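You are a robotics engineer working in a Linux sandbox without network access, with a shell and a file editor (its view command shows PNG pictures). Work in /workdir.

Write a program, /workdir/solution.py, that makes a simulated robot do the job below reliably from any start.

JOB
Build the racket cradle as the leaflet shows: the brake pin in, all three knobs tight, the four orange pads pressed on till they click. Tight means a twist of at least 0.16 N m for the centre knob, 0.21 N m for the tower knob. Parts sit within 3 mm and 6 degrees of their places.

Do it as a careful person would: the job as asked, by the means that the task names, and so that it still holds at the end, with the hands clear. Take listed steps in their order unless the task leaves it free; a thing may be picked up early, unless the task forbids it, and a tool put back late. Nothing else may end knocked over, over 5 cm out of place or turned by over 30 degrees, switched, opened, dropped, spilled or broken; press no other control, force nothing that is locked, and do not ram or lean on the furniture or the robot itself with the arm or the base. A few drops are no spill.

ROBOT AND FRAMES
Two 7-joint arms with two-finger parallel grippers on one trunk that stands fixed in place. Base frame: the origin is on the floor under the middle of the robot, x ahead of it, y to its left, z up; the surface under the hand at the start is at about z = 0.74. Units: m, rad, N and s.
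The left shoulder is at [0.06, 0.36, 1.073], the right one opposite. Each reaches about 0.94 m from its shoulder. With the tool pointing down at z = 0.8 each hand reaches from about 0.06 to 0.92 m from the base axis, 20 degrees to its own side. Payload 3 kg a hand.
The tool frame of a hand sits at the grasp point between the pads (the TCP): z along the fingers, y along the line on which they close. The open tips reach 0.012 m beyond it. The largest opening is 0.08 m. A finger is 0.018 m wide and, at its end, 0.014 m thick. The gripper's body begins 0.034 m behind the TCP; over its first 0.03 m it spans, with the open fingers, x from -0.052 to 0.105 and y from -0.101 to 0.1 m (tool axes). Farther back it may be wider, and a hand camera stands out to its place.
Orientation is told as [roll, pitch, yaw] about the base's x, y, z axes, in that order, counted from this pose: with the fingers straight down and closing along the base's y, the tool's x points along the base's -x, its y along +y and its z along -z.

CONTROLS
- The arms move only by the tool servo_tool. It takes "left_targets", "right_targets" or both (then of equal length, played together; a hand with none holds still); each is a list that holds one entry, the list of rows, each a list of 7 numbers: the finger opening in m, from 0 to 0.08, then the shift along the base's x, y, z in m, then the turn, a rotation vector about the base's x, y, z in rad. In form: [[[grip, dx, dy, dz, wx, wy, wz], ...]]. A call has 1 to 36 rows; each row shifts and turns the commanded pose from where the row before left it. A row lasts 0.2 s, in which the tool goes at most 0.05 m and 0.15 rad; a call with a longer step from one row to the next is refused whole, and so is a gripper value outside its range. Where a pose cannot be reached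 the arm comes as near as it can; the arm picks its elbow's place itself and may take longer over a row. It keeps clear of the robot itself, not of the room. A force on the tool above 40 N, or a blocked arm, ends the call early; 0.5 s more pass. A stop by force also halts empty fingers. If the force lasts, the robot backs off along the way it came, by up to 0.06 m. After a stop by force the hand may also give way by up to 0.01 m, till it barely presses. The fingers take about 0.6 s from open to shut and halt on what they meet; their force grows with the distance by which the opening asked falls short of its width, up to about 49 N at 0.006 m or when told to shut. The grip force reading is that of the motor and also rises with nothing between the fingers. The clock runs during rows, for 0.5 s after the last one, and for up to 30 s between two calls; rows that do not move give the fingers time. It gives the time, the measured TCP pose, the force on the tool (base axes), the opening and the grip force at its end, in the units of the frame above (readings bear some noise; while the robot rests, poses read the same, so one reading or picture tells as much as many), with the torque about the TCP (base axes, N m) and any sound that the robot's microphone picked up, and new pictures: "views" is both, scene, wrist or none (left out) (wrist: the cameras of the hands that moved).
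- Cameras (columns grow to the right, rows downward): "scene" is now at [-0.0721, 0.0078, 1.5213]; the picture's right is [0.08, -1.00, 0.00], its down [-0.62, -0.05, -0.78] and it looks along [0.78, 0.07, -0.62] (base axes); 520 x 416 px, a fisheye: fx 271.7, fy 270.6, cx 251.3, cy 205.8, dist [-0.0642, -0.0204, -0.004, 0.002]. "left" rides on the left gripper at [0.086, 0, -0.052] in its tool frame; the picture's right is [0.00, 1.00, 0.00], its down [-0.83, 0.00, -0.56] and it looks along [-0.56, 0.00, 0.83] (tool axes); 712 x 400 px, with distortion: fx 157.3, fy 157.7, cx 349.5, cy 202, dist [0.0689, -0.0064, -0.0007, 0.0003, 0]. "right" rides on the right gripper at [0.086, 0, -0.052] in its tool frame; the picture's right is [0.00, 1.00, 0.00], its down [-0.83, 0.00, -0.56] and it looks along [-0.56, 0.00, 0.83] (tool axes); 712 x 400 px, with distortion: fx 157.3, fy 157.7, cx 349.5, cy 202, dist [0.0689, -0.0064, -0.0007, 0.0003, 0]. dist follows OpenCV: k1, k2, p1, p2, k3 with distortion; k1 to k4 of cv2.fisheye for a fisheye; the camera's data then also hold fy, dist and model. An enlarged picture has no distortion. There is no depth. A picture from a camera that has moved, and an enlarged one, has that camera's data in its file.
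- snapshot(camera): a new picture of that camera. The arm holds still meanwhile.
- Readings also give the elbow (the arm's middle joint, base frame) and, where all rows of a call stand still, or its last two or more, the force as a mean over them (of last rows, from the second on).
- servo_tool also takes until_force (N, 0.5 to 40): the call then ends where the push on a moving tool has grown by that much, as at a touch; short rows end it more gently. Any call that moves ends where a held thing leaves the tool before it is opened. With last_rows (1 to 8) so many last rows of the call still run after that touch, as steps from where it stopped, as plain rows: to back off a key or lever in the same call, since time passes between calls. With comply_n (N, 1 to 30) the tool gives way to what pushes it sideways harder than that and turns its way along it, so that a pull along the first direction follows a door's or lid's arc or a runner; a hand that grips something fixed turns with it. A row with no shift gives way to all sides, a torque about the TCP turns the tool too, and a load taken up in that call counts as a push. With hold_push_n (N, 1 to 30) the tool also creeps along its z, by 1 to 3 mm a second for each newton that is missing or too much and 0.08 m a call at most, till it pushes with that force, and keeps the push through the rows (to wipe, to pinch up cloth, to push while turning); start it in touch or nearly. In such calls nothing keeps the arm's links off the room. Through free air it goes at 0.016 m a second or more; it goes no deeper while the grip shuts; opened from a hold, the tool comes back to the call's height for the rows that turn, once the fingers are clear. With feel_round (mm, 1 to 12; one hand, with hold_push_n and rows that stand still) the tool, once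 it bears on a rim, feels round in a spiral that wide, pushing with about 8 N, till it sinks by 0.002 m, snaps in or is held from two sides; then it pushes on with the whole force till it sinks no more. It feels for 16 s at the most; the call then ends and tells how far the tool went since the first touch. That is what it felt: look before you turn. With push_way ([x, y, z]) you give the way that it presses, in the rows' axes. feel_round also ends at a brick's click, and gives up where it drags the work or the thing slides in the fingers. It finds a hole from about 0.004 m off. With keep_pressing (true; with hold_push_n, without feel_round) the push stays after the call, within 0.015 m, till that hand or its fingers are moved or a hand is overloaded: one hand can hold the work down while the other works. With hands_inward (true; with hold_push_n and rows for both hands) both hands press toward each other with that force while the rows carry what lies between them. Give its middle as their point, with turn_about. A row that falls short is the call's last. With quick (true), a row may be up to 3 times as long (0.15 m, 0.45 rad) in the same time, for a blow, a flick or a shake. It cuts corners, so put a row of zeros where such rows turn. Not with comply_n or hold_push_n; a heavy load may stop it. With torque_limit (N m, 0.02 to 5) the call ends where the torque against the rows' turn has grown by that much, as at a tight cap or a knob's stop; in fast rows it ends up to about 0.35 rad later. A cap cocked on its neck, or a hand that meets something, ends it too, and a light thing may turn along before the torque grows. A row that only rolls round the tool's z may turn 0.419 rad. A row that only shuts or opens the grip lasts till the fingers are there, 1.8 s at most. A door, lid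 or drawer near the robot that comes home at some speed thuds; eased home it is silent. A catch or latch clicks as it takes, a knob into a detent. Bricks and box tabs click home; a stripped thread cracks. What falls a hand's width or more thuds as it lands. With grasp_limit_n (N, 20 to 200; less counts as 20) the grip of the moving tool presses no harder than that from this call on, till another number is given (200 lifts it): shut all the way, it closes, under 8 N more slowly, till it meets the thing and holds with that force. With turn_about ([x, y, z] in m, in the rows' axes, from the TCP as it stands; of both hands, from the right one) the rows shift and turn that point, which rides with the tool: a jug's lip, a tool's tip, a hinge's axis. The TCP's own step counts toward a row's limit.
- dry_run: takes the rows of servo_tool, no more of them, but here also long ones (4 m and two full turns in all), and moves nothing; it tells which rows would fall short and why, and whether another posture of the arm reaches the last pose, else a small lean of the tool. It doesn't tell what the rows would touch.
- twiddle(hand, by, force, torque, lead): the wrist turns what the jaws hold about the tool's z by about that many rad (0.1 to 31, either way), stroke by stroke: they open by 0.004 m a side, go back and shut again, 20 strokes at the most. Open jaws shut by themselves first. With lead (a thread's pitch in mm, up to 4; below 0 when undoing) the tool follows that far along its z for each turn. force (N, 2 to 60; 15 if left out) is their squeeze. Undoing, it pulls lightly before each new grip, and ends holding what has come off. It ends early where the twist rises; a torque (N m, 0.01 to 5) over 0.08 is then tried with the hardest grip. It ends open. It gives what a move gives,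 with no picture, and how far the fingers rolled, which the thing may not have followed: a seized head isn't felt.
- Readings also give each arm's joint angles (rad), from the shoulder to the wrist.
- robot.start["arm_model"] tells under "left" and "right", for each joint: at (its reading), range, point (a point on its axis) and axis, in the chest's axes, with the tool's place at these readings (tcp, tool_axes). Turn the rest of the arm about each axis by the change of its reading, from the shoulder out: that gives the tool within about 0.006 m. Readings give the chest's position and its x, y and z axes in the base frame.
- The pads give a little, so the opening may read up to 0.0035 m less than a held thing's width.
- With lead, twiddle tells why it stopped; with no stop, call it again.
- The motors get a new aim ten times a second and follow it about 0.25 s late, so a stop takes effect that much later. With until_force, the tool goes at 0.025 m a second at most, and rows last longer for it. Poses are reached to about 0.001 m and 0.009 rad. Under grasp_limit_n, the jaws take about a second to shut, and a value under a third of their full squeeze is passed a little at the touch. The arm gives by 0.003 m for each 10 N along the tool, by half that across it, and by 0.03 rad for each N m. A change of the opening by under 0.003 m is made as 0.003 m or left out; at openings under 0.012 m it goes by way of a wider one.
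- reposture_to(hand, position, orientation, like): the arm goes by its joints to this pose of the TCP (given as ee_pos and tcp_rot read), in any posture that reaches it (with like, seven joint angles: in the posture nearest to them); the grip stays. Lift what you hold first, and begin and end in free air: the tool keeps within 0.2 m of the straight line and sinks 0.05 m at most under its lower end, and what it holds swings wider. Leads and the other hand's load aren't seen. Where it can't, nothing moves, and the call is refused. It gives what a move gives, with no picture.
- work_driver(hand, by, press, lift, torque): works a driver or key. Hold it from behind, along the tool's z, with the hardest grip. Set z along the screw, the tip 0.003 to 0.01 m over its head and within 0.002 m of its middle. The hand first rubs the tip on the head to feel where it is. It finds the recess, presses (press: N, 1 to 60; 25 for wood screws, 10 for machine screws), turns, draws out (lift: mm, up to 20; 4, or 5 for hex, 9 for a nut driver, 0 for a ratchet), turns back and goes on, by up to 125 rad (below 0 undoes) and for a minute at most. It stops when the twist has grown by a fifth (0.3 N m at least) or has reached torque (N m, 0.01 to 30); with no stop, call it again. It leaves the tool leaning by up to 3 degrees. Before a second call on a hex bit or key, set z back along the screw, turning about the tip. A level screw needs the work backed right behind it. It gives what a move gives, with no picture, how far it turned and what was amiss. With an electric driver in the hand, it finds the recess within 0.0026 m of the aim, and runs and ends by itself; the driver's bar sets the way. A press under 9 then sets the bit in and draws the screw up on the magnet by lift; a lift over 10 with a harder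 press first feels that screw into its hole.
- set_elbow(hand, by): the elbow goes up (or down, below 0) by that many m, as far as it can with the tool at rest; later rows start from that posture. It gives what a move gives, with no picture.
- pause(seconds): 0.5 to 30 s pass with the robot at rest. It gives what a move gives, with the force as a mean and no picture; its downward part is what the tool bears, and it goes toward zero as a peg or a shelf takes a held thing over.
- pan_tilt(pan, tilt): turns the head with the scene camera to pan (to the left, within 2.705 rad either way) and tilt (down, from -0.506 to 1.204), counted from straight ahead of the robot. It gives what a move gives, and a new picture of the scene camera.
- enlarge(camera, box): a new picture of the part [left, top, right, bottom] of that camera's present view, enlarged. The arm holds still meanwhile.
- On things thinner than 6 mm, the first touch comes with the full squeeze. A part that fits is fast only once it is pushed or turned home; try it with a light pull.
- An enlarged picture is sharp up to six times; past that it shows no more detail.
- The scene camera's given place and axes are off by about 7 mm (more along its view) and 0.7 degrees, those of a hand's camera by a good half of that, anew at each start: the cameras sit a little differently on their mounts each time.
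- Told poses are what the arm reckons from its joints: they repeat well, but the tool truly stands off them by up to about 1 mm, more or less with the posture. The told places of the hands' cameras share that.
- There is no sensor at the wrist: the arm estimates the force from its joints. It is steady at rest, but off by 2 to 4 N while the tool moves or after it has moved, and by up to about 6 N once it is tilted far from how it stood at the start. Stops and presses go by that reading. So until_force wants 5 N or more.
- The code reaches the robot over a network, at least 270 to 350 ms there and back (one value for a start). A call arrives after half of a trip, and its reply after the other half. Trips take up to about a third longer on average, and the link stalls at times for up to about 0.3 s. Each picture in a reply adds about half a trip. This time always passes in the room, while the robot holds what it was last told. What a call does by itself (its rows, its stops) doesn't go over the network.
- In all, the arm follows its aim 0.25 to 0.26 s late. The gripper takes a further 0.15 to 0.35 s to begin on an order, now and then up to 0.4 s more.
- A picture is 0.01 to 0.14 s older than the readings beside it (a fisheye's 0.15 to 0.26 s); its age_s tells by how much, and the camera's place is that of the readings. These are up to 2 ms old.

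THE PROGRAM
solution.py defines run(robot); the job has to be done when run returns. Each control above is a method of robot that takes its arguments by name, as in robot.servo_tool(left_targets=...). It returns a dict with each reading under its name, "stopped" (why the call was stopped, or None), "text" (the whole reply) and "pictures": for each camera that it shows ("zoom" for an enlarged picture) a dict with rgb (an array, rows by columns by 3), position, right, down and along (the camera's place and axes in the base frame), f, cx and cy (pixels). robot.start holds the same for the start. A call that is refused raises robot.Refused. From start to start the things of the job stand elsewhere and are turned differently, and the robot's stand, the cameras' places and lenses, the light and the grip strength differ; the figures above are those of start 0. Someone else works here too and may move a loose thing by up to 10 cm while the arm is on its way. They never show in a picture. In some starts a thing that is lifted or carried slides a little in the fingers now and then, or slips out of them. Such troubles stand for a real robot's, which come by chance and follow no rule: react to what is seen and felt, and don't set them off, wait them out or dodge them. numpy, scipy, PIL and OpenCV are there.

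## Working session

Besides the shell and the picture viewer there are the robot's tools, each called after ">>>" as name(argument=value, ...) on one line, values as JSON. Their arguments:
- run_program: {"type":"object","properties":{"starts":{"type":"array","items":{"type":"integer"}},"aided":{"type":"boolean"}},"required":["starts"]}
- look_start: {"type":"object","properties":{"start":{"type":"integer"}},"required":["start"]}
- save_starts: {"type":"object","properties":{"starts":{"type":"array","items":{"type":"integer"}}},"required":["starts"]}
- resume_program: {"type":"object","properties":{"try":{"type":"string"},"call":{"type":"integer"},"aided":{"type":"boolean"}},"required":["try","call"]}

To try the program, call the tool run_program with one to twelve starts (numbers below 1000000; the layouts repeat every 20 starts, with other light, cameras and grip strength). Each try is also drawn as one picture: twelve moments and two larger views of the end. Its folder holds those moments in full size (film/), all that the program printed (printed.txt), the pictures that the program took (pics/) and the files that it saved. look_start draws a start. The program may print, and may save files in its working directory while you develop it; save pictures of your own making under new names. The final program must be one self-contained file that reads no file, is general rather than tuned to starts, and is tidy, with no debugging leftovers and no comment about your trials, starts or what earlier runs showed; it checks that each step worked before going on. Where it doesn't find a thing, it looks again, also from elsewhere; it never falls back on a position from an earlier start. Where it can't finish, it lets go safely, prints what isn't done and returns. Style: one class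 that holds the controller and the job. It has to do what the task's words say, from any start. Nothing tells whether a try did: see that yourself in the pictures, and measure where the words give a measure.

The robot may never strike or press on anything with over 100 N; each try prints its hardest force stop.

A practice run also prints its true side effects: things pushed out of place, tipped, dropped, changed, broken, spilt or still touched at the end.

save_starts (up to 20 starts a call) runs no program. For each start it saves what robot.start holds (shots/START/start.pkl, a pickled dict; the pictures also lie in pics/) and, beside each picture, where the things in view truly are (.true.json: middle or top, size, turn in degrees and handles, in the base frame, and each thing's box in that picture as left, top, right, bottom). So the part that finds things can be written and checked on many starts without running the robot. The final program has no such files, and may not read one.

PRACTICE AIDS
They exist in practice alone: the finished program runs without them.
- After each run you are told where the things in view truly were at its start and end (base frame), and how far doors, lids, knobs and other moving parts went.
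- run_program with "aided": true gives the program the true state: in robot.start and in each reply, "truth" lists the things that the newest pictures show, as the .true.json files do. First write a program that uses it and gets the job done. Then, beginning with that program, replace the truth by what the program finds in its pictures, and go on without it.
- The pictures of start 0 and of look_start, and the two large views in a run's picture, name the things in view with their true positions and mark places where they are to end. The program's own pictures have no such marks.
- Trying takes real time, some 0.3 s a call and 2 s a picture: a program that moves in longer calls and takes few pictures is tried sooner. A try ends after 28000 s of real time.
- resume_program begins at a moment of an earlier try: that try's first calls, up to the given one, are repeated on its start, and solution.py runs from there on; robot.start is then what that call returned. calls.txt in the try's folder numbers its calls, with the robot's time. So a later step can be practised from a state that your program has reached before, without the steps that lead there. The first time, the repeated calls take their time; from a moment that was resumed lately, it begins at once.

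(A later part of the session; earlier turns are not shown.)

```bash
cd /workdir; sed -n 480,830p src/f_job.py
```

```text
        best = None
        for index in np.argsort(costs, axis=None)[:4000]:
            side, which, seat = np.unravel_index(index, costs.shape)
            cost, grip = costs[side, which, seat], grips[which]
            if cost > (best.cost - 0.05 if best else BLOCKED) or len(known) > 500:
                break
            end = room(side, puts[which, seat], grip, slack)
            if end and (not best or cost + end[0] < best.cost) and room(side, grip.tool, grip, 2):
                best = Record(cost=cost + end[0], hand=self.hands[side], grip=grip, seat=seats[seat], early=end[1])
        return best

    @staticmethod
    def effort(hand, tools):
        """A cost for poses far out or with the camera turned away from the shoulder; huge where out of reach."""
        reach = stretch(hand.chain, tools)
        facing = (unit((hand.chain.points[1] - tools[..., :3, 3])[..., :2]) * unit(tools[..., :2, 0])).sum(-1)
        barred = (reach > LONGEST_STRETCH) | (slant(tools) > 1.65)
        return np.maximum(reach - 660, 0) / 60 + 0.15 * np.arccos(np.clip(facing, -1, 1)) + 2 * BLOCKED * barred

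    def in_reach(self, grips):
        ground = self.ground(5)
        return [grip for grip in grips if any(self.effort(hand, grip.tool) < BLOCKED and self.reaches(hand, grip.tool, ground)
                                              for hand in self.hands)]

    def free_places(self, part, axes, shunned=None):
        """Poses with these axes in which the part lies level and clear, on a tray or between the two.

        Those come first that are near the part, roomy, within both arms' reach and out of the cradle's way.
        """
        others = self.without(part)
        heights = height_map(others)
        high, low = widened(heights, 12), -widened(-heights, 6)
        left, right = (centre(self.of(kind)[0]) for kind in TRAYS)
        spots = np.stack(np.meshgrid(np.arange(self.bounds[0, 0] + 50, 860, 20), np.arange(right[1] - 80, left[1] + 81, 20),
                                     TABLE), -1).reshape(-1, 3)
        x, y, _ = spots.T
        spots = spots[((x < left[0] + 150) | (y < left[1] - 150)) & ((x < right[0] + 150) | (y > right[1] + 150))]
        reach = np.array([norm((spots - hand.chain.points[1])[:, :2]) for hand in self.hands])
        outside = (np.abs(apply(inverse(self.base.pose), spots)[:, :2]) - (260, 170)).max(1)
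        crowding = sum(np.clip(under(widened(heights, room), spots) - TABLE - 12, 0, 50) for room in (40, 70, 100))
        costs = (norm(spots - centre(part)) + 3 * np.maximum(reach.max(0) - 740, 0) + 5 * np.maximum(340 - reach.min(0), 0)
                 + 2 * crowding + (1 if shunned is None else 6) * np.maximum(-outside, 0))
        footprint, chosen = (part.shape.skin - part.shape.middle) @ axes.T, []
        for spot in spots[np.argsort(costs)]:
            points = spot + footprint
            if (all(norm((spot - centre(other))[:2]) > 60 for other in chosen) and points[:, 0].min() > self.bounds[0, 0] + 30
                    and under(high, points).max() < min(under(low, points).min() + 1, TABLE + 10)
                    and (shunned is None or norm(spot - shunned) > 120 + part.shape.radius)):
                chosen.append(copied(part, pose=resting(part.shape, axes, spot, others)))
                if len(chosen) == 8:
                    break
        return [other.pose for other in chosen]

    def stopover(self, part, onward, shunned=None):
        """A plan that puts the part down on the table, or None; onward gives the cost of going on from there."""
        shape, others = part.shape, self.without(part)
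        grips = self.in_reach(grips_of(part, all_holds(part.kind), height_map(others)))
        roll = rot(0, 0, np.arctan2(*part.pose[2, :2]) if is_round(part.kind) and 0.25 < lean(part.pose) < 2.9 else 0)
        turns, found = likenesses(part.kind)[:, :3, :3], []
        rests = [(rest, period) for rest, period in shape.rests if part.kind != 'pin' or abs(rest[2, 2]) < 0.01]
        for rest, period in rests if grips else []:
            ranks = [enumerate(self.free_places(part, rot(0, 0, yaw) @ rest, shunned))
                     for yaw in np.arange(0, max(period, 0.1), np.pi / 6)]
            for rank, place in sorted(itertools.chain(*ranks), key=lambda ranked: ranked[0]):
                there = copied(part, pose=place)
                for tips in [] if alike(place, part.pose) else ([(0, 0, 0)], 0.27 * np.r_[np.eye(3)[:2], -np.eye(3)[:2]]):
                    places = [resting(shape, place[:3, :3] @ rot(*tip) @ roll @ turn, centre(there), others)
                              for tip in tips for turn in turns]
                    plan = self.plan(part, np.array(places), 5, grips=grips)
                    if plan:
                        found += [(cost + plan.cost + 0.2 * rank + 0.3 * len(tips), plan)
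                                  for cost in [onward(there)] if cost < BLOCKED]
                        break
                if len(found) > 5:
                    break
            if found:
                return min(found, key=lambda option: option[0])[1]
        return None

    def cost_of(self, part, seats, others):
        plan = self.plan(part, seats, FITS[part.kind].slack, others)
        return plan.cost if plan else BLOCKED

    def foreseen(self, count):
        """The cradle as it will stand after so many steps."""
        cradle = list(self.cradle)
        for kind, carrier, seat in STEPS[len(cradle):count]:
            cradle.append(thing_of(kind, cradle[carrier].pose @ seat))
        return cradle

    def access(self, part):
        """The cost of taking a loose part past the fixtures and the cradle, as that will stand when the part is due."""
        cradle = self.foreseen(max(index for index, step in enumerate(STEPS) if step[0] == part.kind))
        return self.cost_of(part, part.pose[None], cradle + [thing for thing in self.things if thing.kind in FIXTURES])

    def hindrances(self, part):
        """The loose parts that leave the hand less room to take this one, the worst first."""
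        def grips_without(*gone):
            return len(self.in_reach(grips_of(part, all_holds(part.kind), height_map(self.without(part, *gone)))))

        near = [thing for thing in self.loose() if thing is not part and thing.kind != 'bar'
                and norm(centre(thing) - centre(part)) < thing.shape.radius + part.shape.radius + 110]
        gains = [grips_without(thing) - grips_without(*(other for other in near if other is not thing)) for thing in near]
        least = grips_without() - grips_without(*near)
        return [near[index] for index in np.argsort(gains)[::-1] if gains[index] > least]

    def haul(self, bar, seats):
        """A plan that slides the bar by a pair of its rods to where it can be taken by its middle, or None."""
        others, found = self.without(bar), []
        ground = self.ground(8, height_map(others))
        grips = grips_of(bar, ROD_HOLDS, height_map(others))
        for x, y, turn in itertools.product(range(-15, -136, -20), (0, 25, -25, 50, -50), (0, 0.12, -0.12, 0.25, -0.25)):
            place = shifted(turned(bar.pose, turn * UP, centre(bar)), (x, y, 0))
            if all(overlap(ground, apply(pose, bar.shape.skin)) < 1 for pose in poses_between(bar.pose, place, 10, 0.05)):
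                plan = self.plan(bar, place[None], 1, grips=grips)
                onward = self.cost_of(copied(bar, pose=place), seats, others) if plan else BLOCKED
                if onward < BLOCKED:
                    found.append((0.5 * plan.cost + onward + np.hypot(x, y) / 150 + abs(turn), plan))
        return min(found, key=lambda option: option[0])[1] if found else None

    def base_shift(self):
        """A plan for the least slide of the base that brings the seats of knobs and pads within reach; None if they are."""
        base, heights = self.base, height_map(self.without(self.base))
        late = [thing for thing in self.foreseen(len(STEPS)) if thing.kind in REACH]
        seats = apply(inverse(base.pose), np.array([thing.pose[:3, 3] for thing in late]))
        nearest, farthest = np.transpose([REACH[thing.kind] for thing in late])

        def excess(pose):
            spans = np.array([norm((apply(pose, seats) - hand.chain.points[1])[:, :2]) for hand in self.hands])
            return max(0, np.maximum(nearest - spans, spans - farthest).min(0).max())

        if excess(base.pose) < 12:
            return None
        ground, grips, options = self.ground(8, heights), grips_of(base, BOSS_HOLDS, heights), []
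        for x, y, turn in itertools.product(range(-56, 57, 14), range(-42, 43, 14), np.linspace(-1.2, 1.2, 25)):
            place = shifted(turned(base.pose, turn * UP, centre(base)), (x, y, 0))
            if place[0, 3] > self.bounds[0, 0] + 90 and excess(place) < excess(base.pose) - 8:
                options.append((excess(place) / 8 + (np.hypot(x, y) / 45) ** 2 + (turn / 0.45) ** 2, place))
        for _, place in sorted(options, key=lambda option: option[0]):
            if all(overlap(ground, apply(pose, base.shape.skin)) < 1 for pose in poses_between(base.pose, place, 10, 0.08)):
                if plan := self.plan(base, place[None], 1, grips=grips):
                    return plan
        return None

    def touches(self, part, ground):
        """The poses in which the shut fingertips of a hand can bear on the top of a part, the most upright first."""
        own, points, found = height_map([part]), hand_points(0), []
        spots = {tuple(apply(part.pose, point).round()) for point, _, _ in all_holds(part.kind)[:3]}
        for tilt, spot, yaw in itertools.product((0, 0.35, -0.35, 0.7, -0.7), sorted(spots), np.arange(24) * np.pi / 12):
            tool = frame(spot, tool_axes(yaw, tilt))
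            tool = shifted(tool, overlap(own, apply(tool, points[points[:, 2] > 11])) * UP)
            if overlap(own, apply(tool, points)) < 0.5 and overlap(ground, apply(tool, points)) < -3:
                found += [(hand, tool) for hand in self.hands
                          if self.effort(hand, tool) < BLOCKED and self.reaches(hand, tool, ground)]
        return found

    def outlets(self, part):
        """The straight slides that are free and bring a part to where it can be gripped, the shortest first."""
        others, skin = self.without(part), apply(part.pose, part.shape.skin)
        heights = height_map(others)
        low = height_map([thing for thing in others if apply(thing.pose, thing.shape.corners)[:, 2].min() < skin[:, 2].max()])
        for length, way in itertools.product((40, 70, 110, 150), np.c_[circle(1, count=16), np.zeros(16)]):
            spot = centre(part) + length * way
            there = copied(part, pose=resting(part.shape, part.pose[:3, :3], spot, others))
            if (np.abs(spot[:2] - self.bounds.mean(0)) < np.ptp(self.bounds, axis=0) / 2 - 50).all() and all(
                    overlap(low, skin + step * way) < 2.5 for step in range(10, length + 1, 10)):
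                if len(self.in_reach(grips_of(there, all_holds(part.kind), widened(heights, 12)))) > 1:
                    yield length * way

    # Handling

    def grip(self, part, plan):
        """Grips the part as planned, after a last look at it from between the fingers."""
        hand, grip = plan.hand, plan.grip
        hand.opening = grip.opening
        clearance = 10 + overlap(self.ground(6), apply(grip.tool, hand_points(grip.opening)))
        self.travel(hand, shifted(grip.tool, max(55, clearance) * UP))
        view, others, seen = self.picture(hand, centre(part), part.shape.radius + 15), self.without(part), copied(part)
        slide(view, seen, 6, others)
        refine([view], seen, [2, 2, 0.5, 0.001, 0.001, 0.001], reaches_for(view, seen, 1.5), others)
        found = agreement(view, seen, others) > 0.25
        if not found and shown_share(view, seen, others) > 0.3:
            part.score = 0.0
            raise RuntimeError(f'the {part.kind} has moved')
        correction = (centre(seen) - centre(part)) * (1, 1, 0) * found
        goal, part.pose = shifted(grip.tool, correction), shifted(part.pose, correction)
        if self.feel_down(hand, shifted(goal, 10 * UP), step=5) > 2.5 or self.feel_down(hand, goal, step=2.5) > 3:
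            self.lift(hand, 50)
            raise RuntimeError(f'the fingers met something on their way to the {part.kind}')
        self.jaws(hand, 0, grasp_limit_n=20 if part.kind in SOFT else 200)
        if not -(8 if part.kind in SOFT else 5.5) < self.width(hand) - grip.width < 2.5:
            if self.width(hand) < 2 and part.kind in PARTS and not part.carrier:
                self.blanks[part.kind].append(centre(part))
                self.forget(part)
            self.jaws(hand, grip.opening)
            self.lift(hand, 50)
            raise RuntimeError(f'the fingers missed the {part.kind}')
        grasp = inverse(self.tool(hand)) @ part.pose
        line = grasp[:3, :3] @ part.pose[:3, :3].T @ goal[:3, 1]
        grasp = turned(grasp, swing(line, Y), apply(grasp, grip.point))
        hand.grasp = shifted(grasp, -apply(grasp, grip.point)[1] * Y)
        hand.held, hand.held_width, hand.room = part, self.width(hand), grip.opening
        self.things, hand.source, hand.bias = others, part.pose, np.zeros(3)

    def take(self, part, plan):
        self.grip(part, plan)
        self.measure_grasp(plan.hand, (0.7, 0.7, 0.35))
        if not self.draw_up(plan.hand, 15):
            self.let_go(plan.hand)
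            raise RuntimeError(f'the {part.kind} is caught')

    def drag(self, part, plan):
        """Slides an upright thing to its planned place, without lifting it."""
        hand, motion = plan.hand, plan.seat @ inverse(part.pose)
        self.grip(part, plan)
        hand.held, poses = None, poses_between(self.tool(hand), motion @ self.tool(hand), 4, 0.02)
        self.play(hand, [shifted(pose, UP) for pose in poses], until_force=30)
        pose = self.tool(hand) @ hand.grasp
        part.pose = frame(np.r_[pose[:2, 3], plan.seat[2, 3]], rot(0, 0, heading(pose)))
        self.things.append(part)
        self.jaws(hand, hand.room)
        self.lift(hand, 45)

    def coax(self, part):
        """Slides a part that no grip can get at into the open, under the fingertips; tells whether there was a way to."""
        ground, points = self.ground(3, height_map(self.without(part))), hand_points(0)
        touches = self.touches(part, ground)
        for shift, (hand, tool) in itertools.product(self.outlets(part) if touches else [], touches):
            poses = poses_between(tool, shifted(tool, shift), 5)
            if all(overlap(ground, apply(pose, points)) < -3 for pose in poses) and self.reaches(hand, poses[-1], ground):
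                hand.opening = 0
                self.travel(hand, shifted(tool, 20 * UP))
                self.feel_down(hand, shifted(tool, -4 * UP), force=6, step=1.5)
                start = shifted(self.tool(hand), -3 * UP)
                self.play(hand, [start, *poses_between(start, shifted(start, shift), 5)], until_force=25)
                self.lift(hand, 30)
                part.pose = resting(part.shape, part.pose[:3, :3], centre(part) + shift, self.without(part))
                self.overlook(centre(part), wanted=[part.kind])
                return True
        return False

    def let_go(self, hand, away=45):
        """Opens the fingers and lifts them clear; the part is taken to stay where it was held."""
        part, hand.held = hand.held, None
        part.pose = self.tool(hand) @ hand.grasp
        self.things.append(part)
        self.jaws(hand, hand.room)
        self.lift(hand, away)
        return part

    def measure_grasp(self, hand, doubt=(0.3, 0.7, 4)):
        """Finds how the part sits in the fingers now; doubt tells how far it may have moved: level, between the pads, down.

        The picture is sure of the part's direction, but hardly of its distance: that follows mostly from the doubts.
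        """
        part = hand.held
        view = self.picture(hand, apply(self.tool(hand) @ hand.grasp, part.shape.middle), min(part.shape.radius + 8, 110))
        view.screens, tool = view.screens[:1], self.tool(hand)
        pose = fit_held(view, copied(part, pose=tool @ shifted(hand.grasp, hand.bias)), tool, self.things)
        if pose is not None:
            seen, down = inverse(tool) @ pose, downward(tool[:3, 1]) @ tool[:3, :3]
            way = unit(apply(seen, part.shape.middle) - hand.camera[:3, 3])
            axes = np.array([cross(Y, down), Y, down]) / np.array(doubt)[:, None]
            slope, miss = axes @ way, axes @ (seen @ inverse(hand.grasp))[:3, 3]
            hand.bias = way * np.clip((slope @ miss + 0.1 * way @ hand.bias) / (slope @ slope + 0.1), -5, 5)
            hand.grasp = shifted(seen, -hand.bias)

    def put_down(self, part, plan):
        """Takes the part to a place on the table."""
        hand = plan.hand
        self.take(part, plan)
        self.travel(hand, shifted(plan.seat @ inverse(hand.grasp), 30 * UP))
        self.measure_grasp(hand)
        self.set_down(hand, shifted(plan.seat, plan.early * UP))

    def set_down(self, hand, pose):
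        goal = pose @ inverse(hand.grasp)
        floor = overlap(self.ground(2), apply(goal, hand_points(hand.room, hand.held_width)))
        self.feel_down(hand, shifted(goal, max(8, floor + 1) * UP), step=5)
        self.feel_down(hand, shifted(goal, max(-1, floor + 0.5) * UP), force=6, step=1.5)
        self.let_go(hand)

    def carry_along(self, thing, pose):
        """Gives a thing of the cradle a new pose, and moves all that sits on it."""
        for other in self.things:
            if other.carrier is thing:
                self.carry_along(other, pose @ inverse(thing.pose) @ other.pose)
        thing.pose = pose

    def track(self, view, thing):
        """Measures a thing of the cradle anew, if the view bears it out; tries it turned further until the fit is plain."""
        others, best, best_score = self.without(thing), None, 0.35
        height, tilt = (0.1, 0.003) if thing.kind == 'arm' else (0.02, 2e-4)
        spins = thing.kind == 'bar' and not any(pin.carrier for pin in self.of('pin'))
        for index, turn in enumerate([0, 0, *np.outer(np.arange(1, 38 if spins else 4), (0.043, -0.043)).ravel()]):
            trial, doubt = copied(thing, pose=turned(thing.pose, turn * UP, thing.pose[:3, 3])), 5 if index else 2
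            if index:
                slide(view, trial, 2 * doubt, others)
            refine([view], trial, [doubt, doubt, height, tilt, tilt, doubt / 120], reaches_for(view, trial, 3), others)
            score = agreement(view, trial, others) - 0.01 * min(index, 3)
            if score > best_score:
                best, best_score = trial, score
            if index and best_score > 0.68:
                break
        if best:
            self.carry_along(thing, best.pose)
        return bool(best)

    def find_cradle(self, hand):
        """Measures the base, its bar and its arms from above; if they have been moved, finds them again."""
        for offset in ((-40, 0, 260), (-70, 0, 390), (-50, 190, 300), (-50, -190, 300)):
            view = self.look(hand, centre(self.base), np.array(offset), 0.85 * offset[2])
            if not self.track(view, self.base):
                found = detect(view, 'base', self.loose(), self.bounds, 0.3)
                if not found:
                    continue
                self.carry_along(self.base, found[0].pose)
            for thing in self.of('bar') + self.of('arm'):
                if thing.carrier:
                    self.track(view, thing)
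            return
        raise LookupError('the base is not to be seen')

    def askew(self, thing):
        """The angle by which the bar or an arm stands out of line with the base."""
        return (heading(thing.pose) - heading(self.base.pose) + QUARTER_TURN) % HALF_TURN - QUARTER_TURN

    def insert(self, hand, carrier, seat):
        """Lowers the held part onto its rod or into its hole and lets go; the seat is given in the carrier's frame."""
        fit = FITS[hand.held.kind]

        def above(height):
            return shifted(carrier.pose @ seat @ inverse(hand.grasp), height * UP)

        def height():
            return self.tool(hand)[2, 3] - above(0)[2, 3]

        for _ in range(4):
            self.aim_at(hand, carrier, apply(carrier.pose @ seat, np.zeros(3)) + fit.entry * UP, above(fit.entry + 25))
            self.travel(hand, above(fit.entry + 22))
            self.measure_grasp(hand)
            end = max(fit.short - 1, 1 + overlap(self.ground(2), apply(above(0), hand_points(hand.room, hand.held_width))))
            if end > fit.on or not self.reaches(hand, above(end), self.ground(2)):
                raise RuntimeError(f'the {hand.held.kind} has slid too far in the fingers')
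            self.move(hand, above(fit.entry + 14), step=6)
            self.feel_down(hand, above(fit.entry + 5), step=3)
            if self.feel_down(hand, above(end), step=2) > 3:
                self.feel_down(hand, above(end), force=12, step=2)
            if height() > (fit.short + 3 if hand.held.kind in KNOBS else fit.on):
                self.play(hand, [self.tool(hand)] * 2, hold_push_n=8, feel_round=4, push_way=[0, 0, -1])
```

```bash
cd /workdir; sed -n 830,1160p src/f_job.py
```

```text
                self.play(hand, [self.tool(hand)] * 2, hold_push_n=8, feel_round=4, push_way=[0, 0, -1])
                if max(fit.on, end + 3) < height() < fit.entry - 3:
                    self.feel_down(hand, shifted(self.tool(hand), (end - height()) * UP), force=10, step=2)
            on = height() < fit.on + 1 and norm((self.tool(hand) - above(0))[:2, 3]) < 6
            if on or not self.draw_up(hand, fit.entry + 12 - height()):
                part = self.let_go(hand, 20 if is_round(hand.held.kind) else 35)
                part.carrier, part.seat = carrier, seat
                return part
            if hand.held.kind == 'pin':
                self.find_cradle(hand)
                if abs(self.askew(*self.of('bar'))) > 0.04:
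                    raise RuntimeError('the bar has swung out of line')
        raise RuntimeError(f'the {hand.held.kind} does not go on')

    def aim_at(self, hand, carrier, point, hover):
        """Measures the carrier with the hand as it will stand over the point, but drawn aside so that the point shows."""
        ground, points = self.ground(10), self.outline_points(hand)
        back, aside = unit(cross(hover[:3, 1], UP)), unit(hover[:3, 1] * (1, 1, 0))
        screens = [Record(shape=hand_shape(self.width(hand)), pose=np.eye(4)), copied(hand.held, pose=hand.grasp)]
        options = []
        for by, side, up in itertools.product((65, 30, 0, -40), (0, -45, 45, -90, 90), (15, 60)):
            pose = shifted(hover, by * back + side * aside + up * UP)
            pose = shifted(pose, np.clip(10 + overlap(ground, apply(pose, points)), 0, 100) * UP)
            view = Record(**vars(hand.lens), pose=pose @ hand.camera,
                          screens=[copied(screen, pose=pose @ screen.pose) for screen in screens])
            shown = apply(carrier.pose, visible_edges(view, carrier, self.things)[:, :3])
            way = unit(point - view.pose[:3, 3])
            worth = np.exp(-norm(shown - point) / 40).sum() * (way @ view.pose[:3, 2] > 0.78) * way[2] ** 2
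            options.append((-worth / (1 + norm((pose - hover)[:3, 3]) / 150), pose))
        pose = next((pose for _, pose in sorted(options, key=lambda option: option[0])
                     if self.reaches(hand, pose, ground)), hover)
        for _ in range(2):
            try:
                self.travel(hand, pose)
            except RuntimeError:
                hand.barred += [hover] if hand.held else []
                raise
            before = carrier.pose
            if self.track(self.picture(hand, point - 15 * UP, 110 if carrier is self.base else 60), carrier):
                return
            self.find_cradle(hand)
            change = carrier.pose @ inverse(before)
            pose, point = change @ pose, apply(change, point)

    def height_over(self, part):
        """Looks at a part on its rod and tells how far it stands above its seat; None if it isn't there.

        A part that seems to stand high is also seen from the other side.
        """
        hand, seat, heights = self.busy or self.hand_near(centre(part)), part.carrier.pose @ part.seat, []
        others, entry, middle = self.without(part), FITS[part.kind].entry, apply(seat, part.shape.middle)
        outward = unit((seat[:3, 3] - centre(self.base) - (1, 0, 0)) * (1, 1, 0))
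        tips, tilt = ((0, -0.05, -0.1), 0.04) if part.kind in TIPPING else ((0,), 0.02)
        for side in (cross(UP, outward), -cross(UP, outward), outward):
            view = self.look(hand, middle, 130 * UP + 85 * side, max(part.shape.radius + 25, 60))
            self.track(view, part.carrier)
            seat = part.carrier.pose @ part.seat
            trials = [copied(part, pose=shifted(turned(seat, tip * seat[:3, 1], middle * (1, 1, 0) + seat[2, 3] * UP), up * UP))
                      for tip in tips for up in np.arange(0, entry + 4, 2.0)]
            trials.sort(key=lambda trial: -edge_support(view, trial, others, 2.0)[0])
            for trial in trials[:3]:
                refine([view], trial, [0.8, 0.8, 3, tilt, tilt, 0.3 if is_round(part.kind) else 0.06],
                       reaches_for(view, trial, 2.5), others)
            best = max(trials[:3], key=lambda trial: rate([view], trial, others))
            if best.score > SURE and norm((best.pose - seat)[:2, 3]) < 3:
                heights.append(centre(best)[2] - middle[2])
                part.pose = shifted(best.pose, (max(0, np.mean(heights)) - heights[-1]) * UP)
                if len(heights) == 2 or heights[0] < FITS[part.kind].short + 2:
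                    break
        return np.mean(heights) if heights else None

    def from_above(self, point, opening, sweep=(0,), line=np.zeros(3), tilts=(0,)):
        """A hand and a pose at a point in which it has room, also when turned by the angles of the sweep.

        The fingers close along the line, if one is given and room allows.
        """
        ground, roomy, outer, options = self.ground(2), self.ground(6), hand_points(opening), []
        for hand, yaw, tilt in itertools.product(self.hands, np.arange(24) * np.pi / 12, tilts):
            tools = np.array([frame(point, tool_axes(yaw + angle, tilt)) for angle in sweep])
            points = np.vstack([apply(tool, outer) for tool in tools])
            rise = max(0, overlap(ground, points) + 1)
            cost = rise + max(0, overlap(roomy, points)) / 20 + self.effort(hand, tools).max() + 6 * abs(tilt)
            options.append((cost + 2 * abs(tools[0, :3, 0] @ line) + (hand is not self.busy), rise, hand, tools))
        for cost, rise, hand, tools in sorted(options, key=lambda option: option[0]):
            if cost < 20 and all(self.reaches(hand, tool, ground) for tool in tools):
                return hand, shifted(tools[0], rise * UP)
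        raise RuntimeError('no hand has room there')

    def press(self, top, opening, force):
        """Presses on the top of a part with the fingertips; a far-stretched arm gives a long way before it bears down."""
        hand, tool = self.from_above(top + 14 * UP, opening, tilts=(0, 0.25, -0.25, 0.5, -0.5))
        hand.opening = opening
        self.travel(hand, shifted(tool, (35 if opening else 12) * UP))
        self.feel_down(hand, shifted(tool, UP), step=4)
        self.feel_down(hand, shifted(tool, -36 * UP), force=force, step=1.1)
        self.lift(hand, 40)

    def tighten(self, knob, height):
        """Runs a knob down its thread, in strokes that keep the fingers clear of its neighbours; tells whether it got tight.

        Where the cradle gives way, the hand circles round the knob in a stroke; the next one begins on that circle's middle.
        """
        opening, across = 2 * knob.shape.corners[:, 0].max() + 15, knob.carrier.pose[:3, 1] * (knob.carrier is not self.base)
        hand, tool = self.from_above(apply(knob.pose, (0, 0, 16)) - height * UP, opening, np.linspace(0, -STROKE, 5), across)
        hand.opening, chord = opening, (np.eye(3) - rot(0, 0, -STROKE))[:2, :2]
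        self.travel(hand, shifted(tool, (height + 25) * UP))
        if any(self.feel_down(hand, shifted(tool, (height + up) * UP), step=step) > 4 for up, step in ((10, 4), (0, 2.5))):
            self.lift(hand, 25)
            return False
        for count in range(1, 36):
            start = self.tool(hand)
            text = self.call('twiddle', hand=hand.name, by=STROKE, force=25, torque=TIGHT, lead=PITCH)['text']
            hand.opening = max(opening, self.width(hand))
            if 'torque asked for' in text or 'hold nothing' in text:
                break
            miss = np.r_[np.linalg.solve(chord, (self.tool(hand) - start)[:2, 3]) + (start - tool)[:2, 3], 0]
            tool = shifted(tool, unit(miss) * np.clip(norm(miss) - 1.2, 0, 5))
            goal = shifted(tool, max(0, height - count * PITCH * STROKE / (2 * np.pi)) * UP)
            if self.play(hand, poses_between(self.tool(hand), goal), until_force=9)['stopped']:
                break
        self.jaws(hand, opening)
        self.lift(hand, 25)
        return 'torque asked for' in text

    # The job

    def fetch(self, kind, carrier, seat):
        """Gets a part of the kind into a hand, held so that it can go to its seat."""
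        slack, short = FITS[kind].slack, FITS[kind].short
        for _ in range(10):
            seats = shifted(carrier.pose @ seat, short * UP) @ likenesses(kind)
            self.search(kind)
            parts = self.sure(kind)
            parts = [part for part in parts if norm(centre(part) - seats[0, :3, 3]) < part.shape.radius + 25] or parts
            plans = [self.plan(part, seats, slack) for part in parts]
            index = min(range(len(parts)), key=lambda i: plans[i].cost if plans[i] else BLOCKED + lean(parts[i].pose))
            part = self.inspect(plans[index].hand if plans[index] else self.hand_near(centre(parts[index])), parts[index])
            if plan := part and self.plan(part, seats, slack):
                self.take(part, plan)
                return plan
            if part:
                self.rearrange(part, seats)
        raise RuntimeError(f'the {kind} could not be brought to hand')

    def rearrange(self, part, seats):
        """Brings a part that can't go straight to its seat to a better place, or else puts a neighbour out of its way."""
        def onward(there):
            cost = 2 * self.cost_of(there, seats, self.without(part))
            return min(cost, 12) if lean(there.pose) < lean(part.pose) - 0.8 else cost

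        if plan := self.stopover(part, onward):
            self.put_down(part, plan)
        elif plan := part.kind == 'bar' and self.haul(part, seats):
            self.drag(part, plan)
        elif not (any(self.put_aside(thing, centre(part)) for thing in (*self.hindrances(part), part)) or self.coax(part)):
            raise RuntimeError(f'no way is found to take the {part.kind}')

    def put_aside(self, part, shunned):
        """Moves a loose part away from a point, to where it can be taken later; tells whether there was a way to."""
        plan = self.stopover(part, self.access, shunned)
        if plan:
            part = self.inspect(plan.hand, part)
            plan = part and self.stopover(part, self.access, shunned)
        if plan:
            self.put_down(part, plan)
        return bool(plan)

    def clear_site(self):
        """Moves those loose parts aside that the bar would come down on, or that the cradle would shut in as it grows."""
        bar = next(thing for thing in self.foreseen(len(STEPS)) if thing.kind == 'bar')
        for part in self.loose():
            if part.kind == 'bar' or part.score < SURE or norm(centre(part) - centre(self.base)) > 320 + part.shape.radius:
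                continue
            struck = not bar.carrier and overlap(widened(height_map([part]), 12), apply(bar.pose, bar.shape.skin)) > -4
            later = self.access(part)
            if struck or later > 2.5 and later > 1 + self.cost_of(part, part.pose[None], self.without(*self.loose())):
                self.put_aside(part, centre(self.base))

    def place_base(self):
        """Slides the base, if need be, to where all of the cradle will be within reach."""
        for _ in range(3):
            plan = self.base_shift()
            if not plan:
                return
            self.attempt(self.drag, self.base, plan)
            self.find_cradle(plan.hand)

    def mount(self, kind, carrier, upright):
        """Puts a part on its seat, given in the frame of the thing that carries it, and makes sure that it sits."""
        part = None
        self.left.barred, self.right.barred = [], []
        for _ in range(8):
            try:
                if not (part and part.carrier):
                    self.clear_site()
                    if kind == 'pin':
                        self.turn_bar()
                    plan, self.clicks = self.fetch(kind, carrier, upright), 0
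                    part = self.insert(plan.hand, carrier, inverse(carrier.pose) @ shifted(plan.seat, -FITS[kind].short * UP))
                return self.secure(part, upright)
            except RuntimeError as setback:
                print(f'{kind}: {setback}; trying again')
                self.recover()
        raise LookupError(f'the {kind} could not be put on')

    def secure(self, part, upright):
        """Checks that a part sits on its seat, and presses or screws it home as its kind needs."""
        kind, tight = part.kind, False
        for attempt in range(6):
            height = self.height_over(part)
            if height is None:
                self.find_cradle(self.busy)
                height = self.height_over(part)
            if height is None:
                part.carrier = None
                self.forget(part)
                raise RuntimeError(f'the {kind} is not on its seat')
            fast = tight if kind in KNOBS else self.clicks > 0 or kind != 'pad'
            if fast and height < (3 if kind in TIPPING else 2.2 + 0.4 * attempt):
                return part
            if height > FITS[kind].entry - 3 or attempt == 5:
                break
            if kind in KNOBS:
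                tight = self.tighten(part, max(height, 0))
                self.flatten(part)
                self.find_cradle(self.busy)
            else:
                point, opening = PRESSES[kind]
                top = apply(part.carrier.pose @ upright, point) + height * UP
                self.press(top, opening, min(39, 27 + 6 * attempt if kind == 'pad' else 12 + 5 * attempt))
        if height < 4.5:
            self.doubts.append(f'{kind} (it is on, but was not felt or heard to go home)')
            return part
        part.carrier, part.score = None, 1.0
        raise RuntimeError(f'the {kind} is stuck above its seat')

    def turn_bar(self):
        """Turns the bar on its spindle, if need be, until its hole stands over the socket for the pin."""
        bar, = self.of('bar')
        for _ in range(3):
            self.find_cradle(self.busy)
            place = turned(bar.pose, -self.askew(bar) * UP, centre(bar))
            plan = abs(self.askew(bar)) > 0.025 and self.plan(bar, place[None], 1)
            if not plan:
                return
            self.drag(bar, plan)

    def square_up(self):
        """Turns the bar and the arms back in line with the base where they have crept round in their play."""
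        self.find_cradle(self.busy)
        for thing in 3 * (self.of('bar') + self.of('arm')):
            if (0.008 if thing.kind == 'bar' else 0.013) < abs(self.askew(thing)) < 0.1:
                handles = [part for part in self.things if part.carrier is thing and part.kind in REACH]
                handle = min(handles, key=lambda part: norm((centre(part) - (480, 0, 0))[:2]))
                self.attempt(self.nudge, handle, -self.askew(thing))
                self.find_cradle(self.busy)

    def nudge(self, handle, angle):
        """Takes hold of a knob or a pad, and gently turns what carries it by a small angle."""
        pivot, corner = handle.carrier.pose[:3, 3], handle.shape.corners.max(0)
        point, opening = apply(handle.pose, (0, 0, min(corner[2], 22))), 2 * corner[0] + 15
        hand, tool = self.from_above(point, opening, line=unit(cross(UP, point - pivot)))
        hand.opening = opening
        self.travel(hand, shifted(tool, 30 * UP))
        if self.feel_down(hand, tool, step=3) < 3:
            self.jaws(hand, 0, grasp_limit_n=20)
            goal = turned(self.tool(hand), (angle + 0.004 * np.sign(angle)) * UP, pivot)
            self.play(hand, poses_between(self.tool(hand), goal, 1.5), until_force=15)
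            self.jaws(hand, opening, grasp_limit_n=200)
        self.lift(hand, 30)

    def flatten(self, knob):
        """Notes that what lies under a tightened knob lies flat."""
        for thing in self.things:
            if thing.kind in TIPPING and thing.carrier and norm((thing.pose - knob.pose)[:2, 3]) < 10:
                thing.pose = thing.carrier.pose @ thing.seat

    def recover(self):
        """Puts what a hand still holds back where it was taken, or else on a free spot."""
        for hand in self.hands:
            part = hand.held
            if not part:
                continue
            ground = self.ground(2)
            places = [hand.source] + [place for pose in (hand.source, self.tool(hand) @ hand.grasp)
                                      for place in self.free_places(part, pose[:3, :3])]
            for place in places:
                tool = shifted(place @ inverse(hand.grasp), 6 * UP)
                if (hand.held and apply(place, part.shape.corners)[:, 2].min() < TABLE + 16
                        and overlap(ground, apply(tool, self.outline_points(hand))) < 0 and self.reaches(hand, tool, ground)):
                    try:
                        self.travel(hand, shifted(tool, 35 * UP))
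                        self.set_down(hand, place)
                    except RuntimeError as setback:
                        print(f'{part.kind}: {setback}')
            if hand.held:
                self.feel_down(hand, frame(self.tool(hand)[:3, 3] * (1, 1, 0) + TABLE * UP, self.tool(hand)[:3, :3]))
                self.let_go(hand)

    def attempt(self, action, *arguments):
        """Carries out an action; if it fails, says why and empties the hands."""
        try:
            action(*arguments)
        except (LookupError, RuntimeError, self.robot.Refused) as trouble:
            print(f'Broke off: {trouble}.')
            self.recover()

    def assemble(self):
        self.survey()
        self.find_cradle(self.busy)
        self.place_base()
        for kind, carrier, seat in STEPS[len(self.cradle):]:
            self.cradle.append(self.mount(kind, self.cradle[carrier], seat))
        self.square_up()

    def build(self):
        self.attempt(self.assemble)
        if self.busy:
            self.attempt(self.park, self.busy)
        undone = self.doubts + [kind for kind, _, _ in STEPS[max(1, len(self.cradle)):]]
        print(f'Not done: {", ".join(undone)}.' if undone else 'The cradle is built.')


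def run(robot):
    CradleBuilder(robot).build()
```

```bash
cd /workdir; export OMP_NUM_THREADS=1 OPENBLAS_NUM_THREADS=1; cut -c1-260 runs/034_start67/log.txt | tail -25; echo; grep -n "leant\|blocked" runs/034_start*/log.txt | cut -c1-330; cat dev/appendix.py | head -90
```

```text
> find_fixture left tray [rec, rec] [[436.9, 22.2], [1100.0, 737.2]]
< find_fixture left tray(621.4 433.5 740.0 | yaw -3.3 lean 0.0) s0.62 
> find_fixture right tray [rec, rec] [[436.9, -592.8], [1100.0, 22.2]]
< find_fixture right tray(638.6 -254.5 740.0 | yaw -0.2 lean 0.0) s0.71 
> find_rear
  #8 t14 repostu l 0  (647.8 20.4 1098.1 | yaw 0.3 slant 0.1) w80.1 F[0, -1, -1] Tz-0.21 q3 0.02 ey262  
  #10 picture 2 attempt/assemble/survey/survey/find_rear
  > park left
    #11 t20 repostu l 0  (329.7 445.4 1119.7 | yaw -90.1 slant 0.2) w80.1 F[2, -2, 1] Tz-0.20 q3 0.01 ey297  
  #12 t24 repostu r 0  (647.9 -37.5 1097.0 | yaw -0.0 slant 0.0) w80.1 F[-2, -1, -3] Tz0.06 q3 0.02 ey-269  
  #14 picture 3 attempt/assemble/survey/survey/find_rear
  > park right
    #15 t32 repostu r 0  (300.8 -580.1 1120.0 | yaw 0.1 slant 0.0) w80.1 F[-2, 0, -2] Tz0.10 q3 -0.01 ey-258  
  #16 t34 repostu l 0  (560.4 95.4 1098.0 | yaw -90.0 slant 0.1) w80.1 F[1, 0, 1] Tz-0.23 q3 0.06 ey317  
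  #18 picture 4 attempt/assemble/survey/survey/find_rear
  > park left
    #19 t40 servo_t l 9  (389.6 353.8 1111.8 | yaw -90.0 slant 0.1) w80.1 F[1, -2, 1] Tz-0.20 q3 -0.18 ey409 stopped in row 9 (left hand): the arm was blocked (forearm on something outside) the left forearm leant on something, up to 71 N
    ! RuntimeError the left arm stopped: stopped in row 9 (left hand): the arm was blocked (forearm on something outside); the commanded pose is now the measured one
  ! RuntimeError the left arm stopped: stopped in row 9 (left hand): the arm was blocked (forearm on something outside); the commanded pose is now the measured one
> recover
> park left
  #20 t42 servo_t l 3  (330.0 445.2 1119.7 | yaw -90.1 slant 0.3) w80.1 F[2, -2, 1] Tz-0.05 q3 -0.32 ey407  
  end base(561.9 22.2 740.0 | yaw -67.3 lean 0.0) s0.70
  end left tray(621.4 433.5 740.0 | yaw -3.3 lean 0.0) s0.62
  end right tray(638.6 -254.5 740.0 | yaw -0.2 lean 0.0) s0.71

runs/034_start62/log.txt:504:      #292 t729 repostu l 0  (354.0 435.1 1129.8 | yaw -93.4 slant 0.9) w59.0 F[0, 2, 2] Tz0.00 q3 -0.28 ey403 stopped (left hand): the arm was blocked the left forearm leant on something, up to 52 N
runs/034_start62/log.txt:505:      ! RuntimeError the left arm stopped: stopped (left hand): the arm was blocked; the commanded pose is now the measured one
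runs/034_start62/log.txt:506:    ! RuntimeError the left arm stopped: stopped (left hand): the arm was blocked; the commanded pose is now the measured one
runs/034_start67/log.txt:25:    #19 t40 servo_t l 9  (389.6 353.8 1111.8 | yaw -90.0 slant 0.1) w80.1 F[1, -2, 1] Tz-0.20 q3 -0.18 ey409 stopped in row 9 (left hand): the arm was blocked (forearm on something outside) the left forearm leant on something, up to 71 N
runs/034_start67/log.txt:26:    ! RuntimeError the left arm stopped: stopped in row 9 (left hand): the arm was blocked (forearm on something outside); the commanded pose is now the measured one
runs/034_start67/log.txt:27:  ! RuntimeError the left arm stopped: stopped in row 9 (left hand): the arm was blocked (forearm on something outside); the commanded pose is now the measured one


# ---- development appendix (not part of the final program)
import functools, os, pickle, time, traceback
STOP_AFTER = None
LOG = open('log.txt', 'w')
DEPTH = [0]


def say(*a):
    print('  ' * DEPTH[0] + ' '.join(str(x) for x in a), file=LOG, flush=True)


def ps(T):
    R = T[:3, :3]
    return '(%.1f %.1f %.1f | yaw %.1f lean %.1f)' % (*T[:3, 3], np.degrees(np.arctan2(R[1, 0], R[0, 0])), np.degrees(lean(T)))


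def ts(T):
    R = T[:3, :3]
    return '(%.1f %.1f %.1f | yaw %.1f slant %.1f)' % (*T[:3, 3], np.degrees(np.arctan2(-R[0, 1], R[1, 1])), np.degrees(slant(T)))


def short(x):
    if isinstance(x, Record):
        if hasattr(x, 'chain'): return x.name
        if hasattr(x, 'kind'): return '%s%s s%.2f' % (x.kind, ps(x.pose), getattr(x, 'score', 0))
        if hasattr(x, 'grip'): return 'plan[%s c%.2f take%s w%d o%d early%.1f seat%s]' % (x.hand.name, x.cost, ts(x.grip.tool), x.grip.width, x.grip.opening, x.early, ps(x.seat))
        return 'rec'
    if isinstance(x, np.ndarray):
        return (ts(x) if x[2, 2] < -0.3 else ps(x)) if x.shape == (4, 4) else str(np.round(x, 1).tolist()) if x.size < 7 else 'arr%s' % (x.shape,)
    if isinstance(x, (float, np.floating)): return '%.2f' % x
    if isinstance(x, (list, tuple)): return '[' + ', '.join(short(y) for y in x[:5]) + ']'
    if callable(x): return 'fn'
    return str(x)


def draw(v, things, scale=1):
    im = np.ascontiguousarray((255 * (v.rgb / 255) ** .75).astype(np.uint8)[:, :, ::-1])
    for t in things:
        E = visible_edges(v, t, things)
        if not len(E): continue
        m = match_edges(v, t.pose, E, 2)
        for u, w, d in zip(m.pixels, m.weight, m.miss):
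            cv2.circle(im, tuple(int(x) for x in u * 16), 14, (255, 255, 0) if w > .2 and abs(d) < 1.2 else (255, 0, 255), -1, cv2.LINE_AA, 4)
    return im


class Dev(CradleBuilder):
    count = 0
    pending = None
    usual = set('clock|chest position|chest axes|head pan, tilt'.split('|')) | {a + b for a in ('left_', 'right_') for b in 'ee_pos|tcp_rot|force|torque|gripper_width|grip_force|joint angles|elbow'.split('|')}
    shots = []

    def __init__(self, robot):
        if robot.start['clock'] > 1:
            self.robot, self.readings = robot, dict(robot.start)
        else:
            super().__init__(robot)

    def flush(self):
        if self.pending:
            v, tag = self.pending
            held = [copied(h.held, pose=v.screens[0].pose @ h.grasp) for h in self.hands if h.held and h.name == v.hand]
            rec = dict(told=v.told, n=v.n, tag=tag, hand=v.hand, mount=inverse(v.told) @ v.pose, tool=v.screens[0].pose, width=v.width, tint=v.tint, call=v.call, truth=v.truth,
                       things=[(t.kind, t.pose.copy(), t.score, bool(t.carrier)) for t in self.things], held=[(t.kind, t.pose) for t in held], bounds=self.bounds)
            self.shots.append(rec)
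            pickle.dump(self.shots, open('shots.pkl', 'wb'))
            self.pending = None

    def call(self, control, **a):
        self.flush()
        Dev.count += 1
        try:
            r = super().call(control, **a)
        except Exception as e:
            say('#%d' % Dev.count, control, 'REFUSED', e)
            raise
        self.last = r
        if control not in ('enlarge', 'pause'):
            n = a.get('hand') or ('left' if 'left_targets' in a else 'right')
            h = self.left if n == 'left' else self.right
            rows = a.get(n + '_targets', [[]])[0]
            opts = {k: v for k, v in a.items() if not k.endswith('targets') and k not in ('hand', 'like', 'position', 'orientation')}
            extra = [l for l in r['text'].split('\n') if l.strip() and (l.split(':')[0] not in self.usual) and not l.startswith(('truth', 'stopped')) and 'joints allow' not in l and 'mean force' not in l and 'stops so far' not in l and not l.startswith('hardest press')]
            say('#%d t%.0f' % (Dev.count, r['clock']), control[:7], n[0], len(rows), opts or '', ts(self.tool(h)), 'w%.1f' % self.width(h),
                'F%s' % np.round(r[n + '_force']).astype(int).tolist(), 'Tz%.2f' % r[n + '_torque'][2], 'q3 %.2f ey%.0f' % (r[n + '_joint angles'][2], r[n + '_elbow'][1] * 1000), (r['stopped'] or '').replace('the force on the tool changed by as much as was asked', 'TOUCH').split('; the commanded')[0], ' | '.join(extra)[:400])
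        return r

    def picture(self, hand, *a, **k):
```

```bash
cd /workdir; export OMP_NUM_THREADS=1 OPENBLAS_NUM_THREADS=1; cut -c1-220 runs/034_start73/log.txt | tail -45
```

```text
        TRUE bar (657, 151, 1060) y-90 t23
        > track rec base(706.7 61.2 740.0 | yaw -107.8 lean 0.0) s0.64
        < track False base(706.7 61.2 740.0 | yaw -107.8 lean 0.0) s0.64 
        #166 t334 servo_t l 15  (580.8 -85.6 1027.8 | yaw 150.5 slant 0.2) w45.0 F[1, -1, -7] Tz-0.04 q3 0.27 ey240  
        #168 picture 42 attempt/assemble/insert/aim_at/find_cradle
        TRUE bar (569, -79, 1060) y150 t23
        > track rec base(706.7 61.2 740.0 | yaw -107.8 lean 0.0) s0.64
        < track False base(706.7 61.2 740.0 | yaw -107.8 lean 0.0) s0.64 
        ! LookupError the base is not to be seen
      ! LookupError the base is not to be seen
    ! LookupError the base is not to be seen
  ! LookupError the base is not to be seen
> recover
  #169 t341 servo_t l 16  (842.8 113.2 845.4 | yaw -79.1 slant 22.6) w45.0 F[1, 0, -6] Tz-0.08 q3 -0.01 ey282  
  #170 t342 servo_t l 2  (842.5 111.6 797.9 | yaw -79.1 slant 23.1) w45.0 F[2, -1, -6] Tz-0.21 q3 0.01 ey282  
  > set_down left (842.6 112.2 740.3 | yaw 100.8 lean 0.2)
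    #171 t345 servo_t l 7 {'until_force': 7.0} (842.6 112.3 763.5 | yaw -79.1 slant 23.1) w45.0 F[3, -2, -4] Tz-0.09 q3 0.02 ey282  
    #172 t347 servo_t l 6 {'until_force': 6} (843.3 112.7 758.5 | yaw -79.0 slant 22.6) w45.0 F[1, -1, -3] Tz0.06 q3 0.02 ey282 stopped in row 6 (left hand): TOUCH 
    > let_go left
      #173 t348 servo_t l 1  (842.9 112.4 758.7 | yaw -79.0 slant 22.6) w58.9 F[2, -1, 1] Tz-0.05 q3 0.02 ey282  
      #174 t350 servo_t l 4  (842.6 112.2 803.3 | yaw -79.0 slant 22.6) w58.9 F[2, 1, -1] Tz-0.13 q3 0.02 ey282  
    < let_go bar(843.2 112.6 743.0 | yaw 100.8 lean 0.2) s0.86 
> park left
  #175 t352 servo_t l 1  (842.4 112.6 841.5 | yaw -79.1 slant 22.6) w58.9 F[2, -1, 1] Tz-0.06 q3 0.02 ey284  
  #176 t356 servo_t l 14  (331.3 444.4 1119.9 | yaw -89.7 slant 0.3) w58.9 F[1, 0, -1] Tz-0.11 q3 -0.20 ey368  
  end base(706.7 61.2 740.0 | yaw -107.8 lean 0.0) s0.64
  end left tray(770.7 427.3 740.0 | yaw -5.5 lean 0.0) s0.30
  end right tray(743.3 -205.3 740.0 | yaw -0.3 lean 0.0) s0.61
  end arm(789.7 449.3 747.4 | yaw -5.7 lean 0.1) s0.81
  end arm(904.2 437.8 747.8 | yaw -5.7 lean 0.1) s0.79
  end support(654.8 390.7 747.7 | yaw -95.6 lean 0.1) s0.71
  end support(665.8 492.6 768.2 | yaw -98.3 lean 154.8) s0.75
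  end block(774.8 -289.1 747.8 | yaw 11.7 lean 0.0) s0.85
  end block(778.3 -228.4 747.8 | yaw 19.9 lean 0.0) s0.76
  end centre knob(852.2 -141.9 747.2 | yaw -0.9 lean 0.0) s0.76
  end pad(657.5 -195.0 747.8 | yaw -4.4 lean 0.1) s0.74
  end pad(601.9 -191.2 747.6 | yaw -9.3 lean 0.1) s0.67
  end pad(616.9 -257.1 748.0 | yaw -4.2 lean 0.0) s0.76
  end pad(652.7 -303.1 748.1 | yaw 1.1 lean 0.0) s0.76
  end tower knob(705.1 -255.6 748.0 | yaw 44.3 lean 0.0) s0.85
  end pin(699.5 -174.3 757.0 | yaw 18.0 lean 90.0) s0.49
  end leaflet(1016.9 164.5 740.0 | yaw -10.0 lean 0.0) s0.98
  end tower knob(628.5 -145.2 747.9 | yaw -0.3 lean 0.4) s0.83
  end ring(707.1 60.6 780.3 | yaw 41.9 lean 0.2) s0.92
  end bar(843.2 112.6 743.0 | yaw 100.8 lean 0.2) s0.86
```

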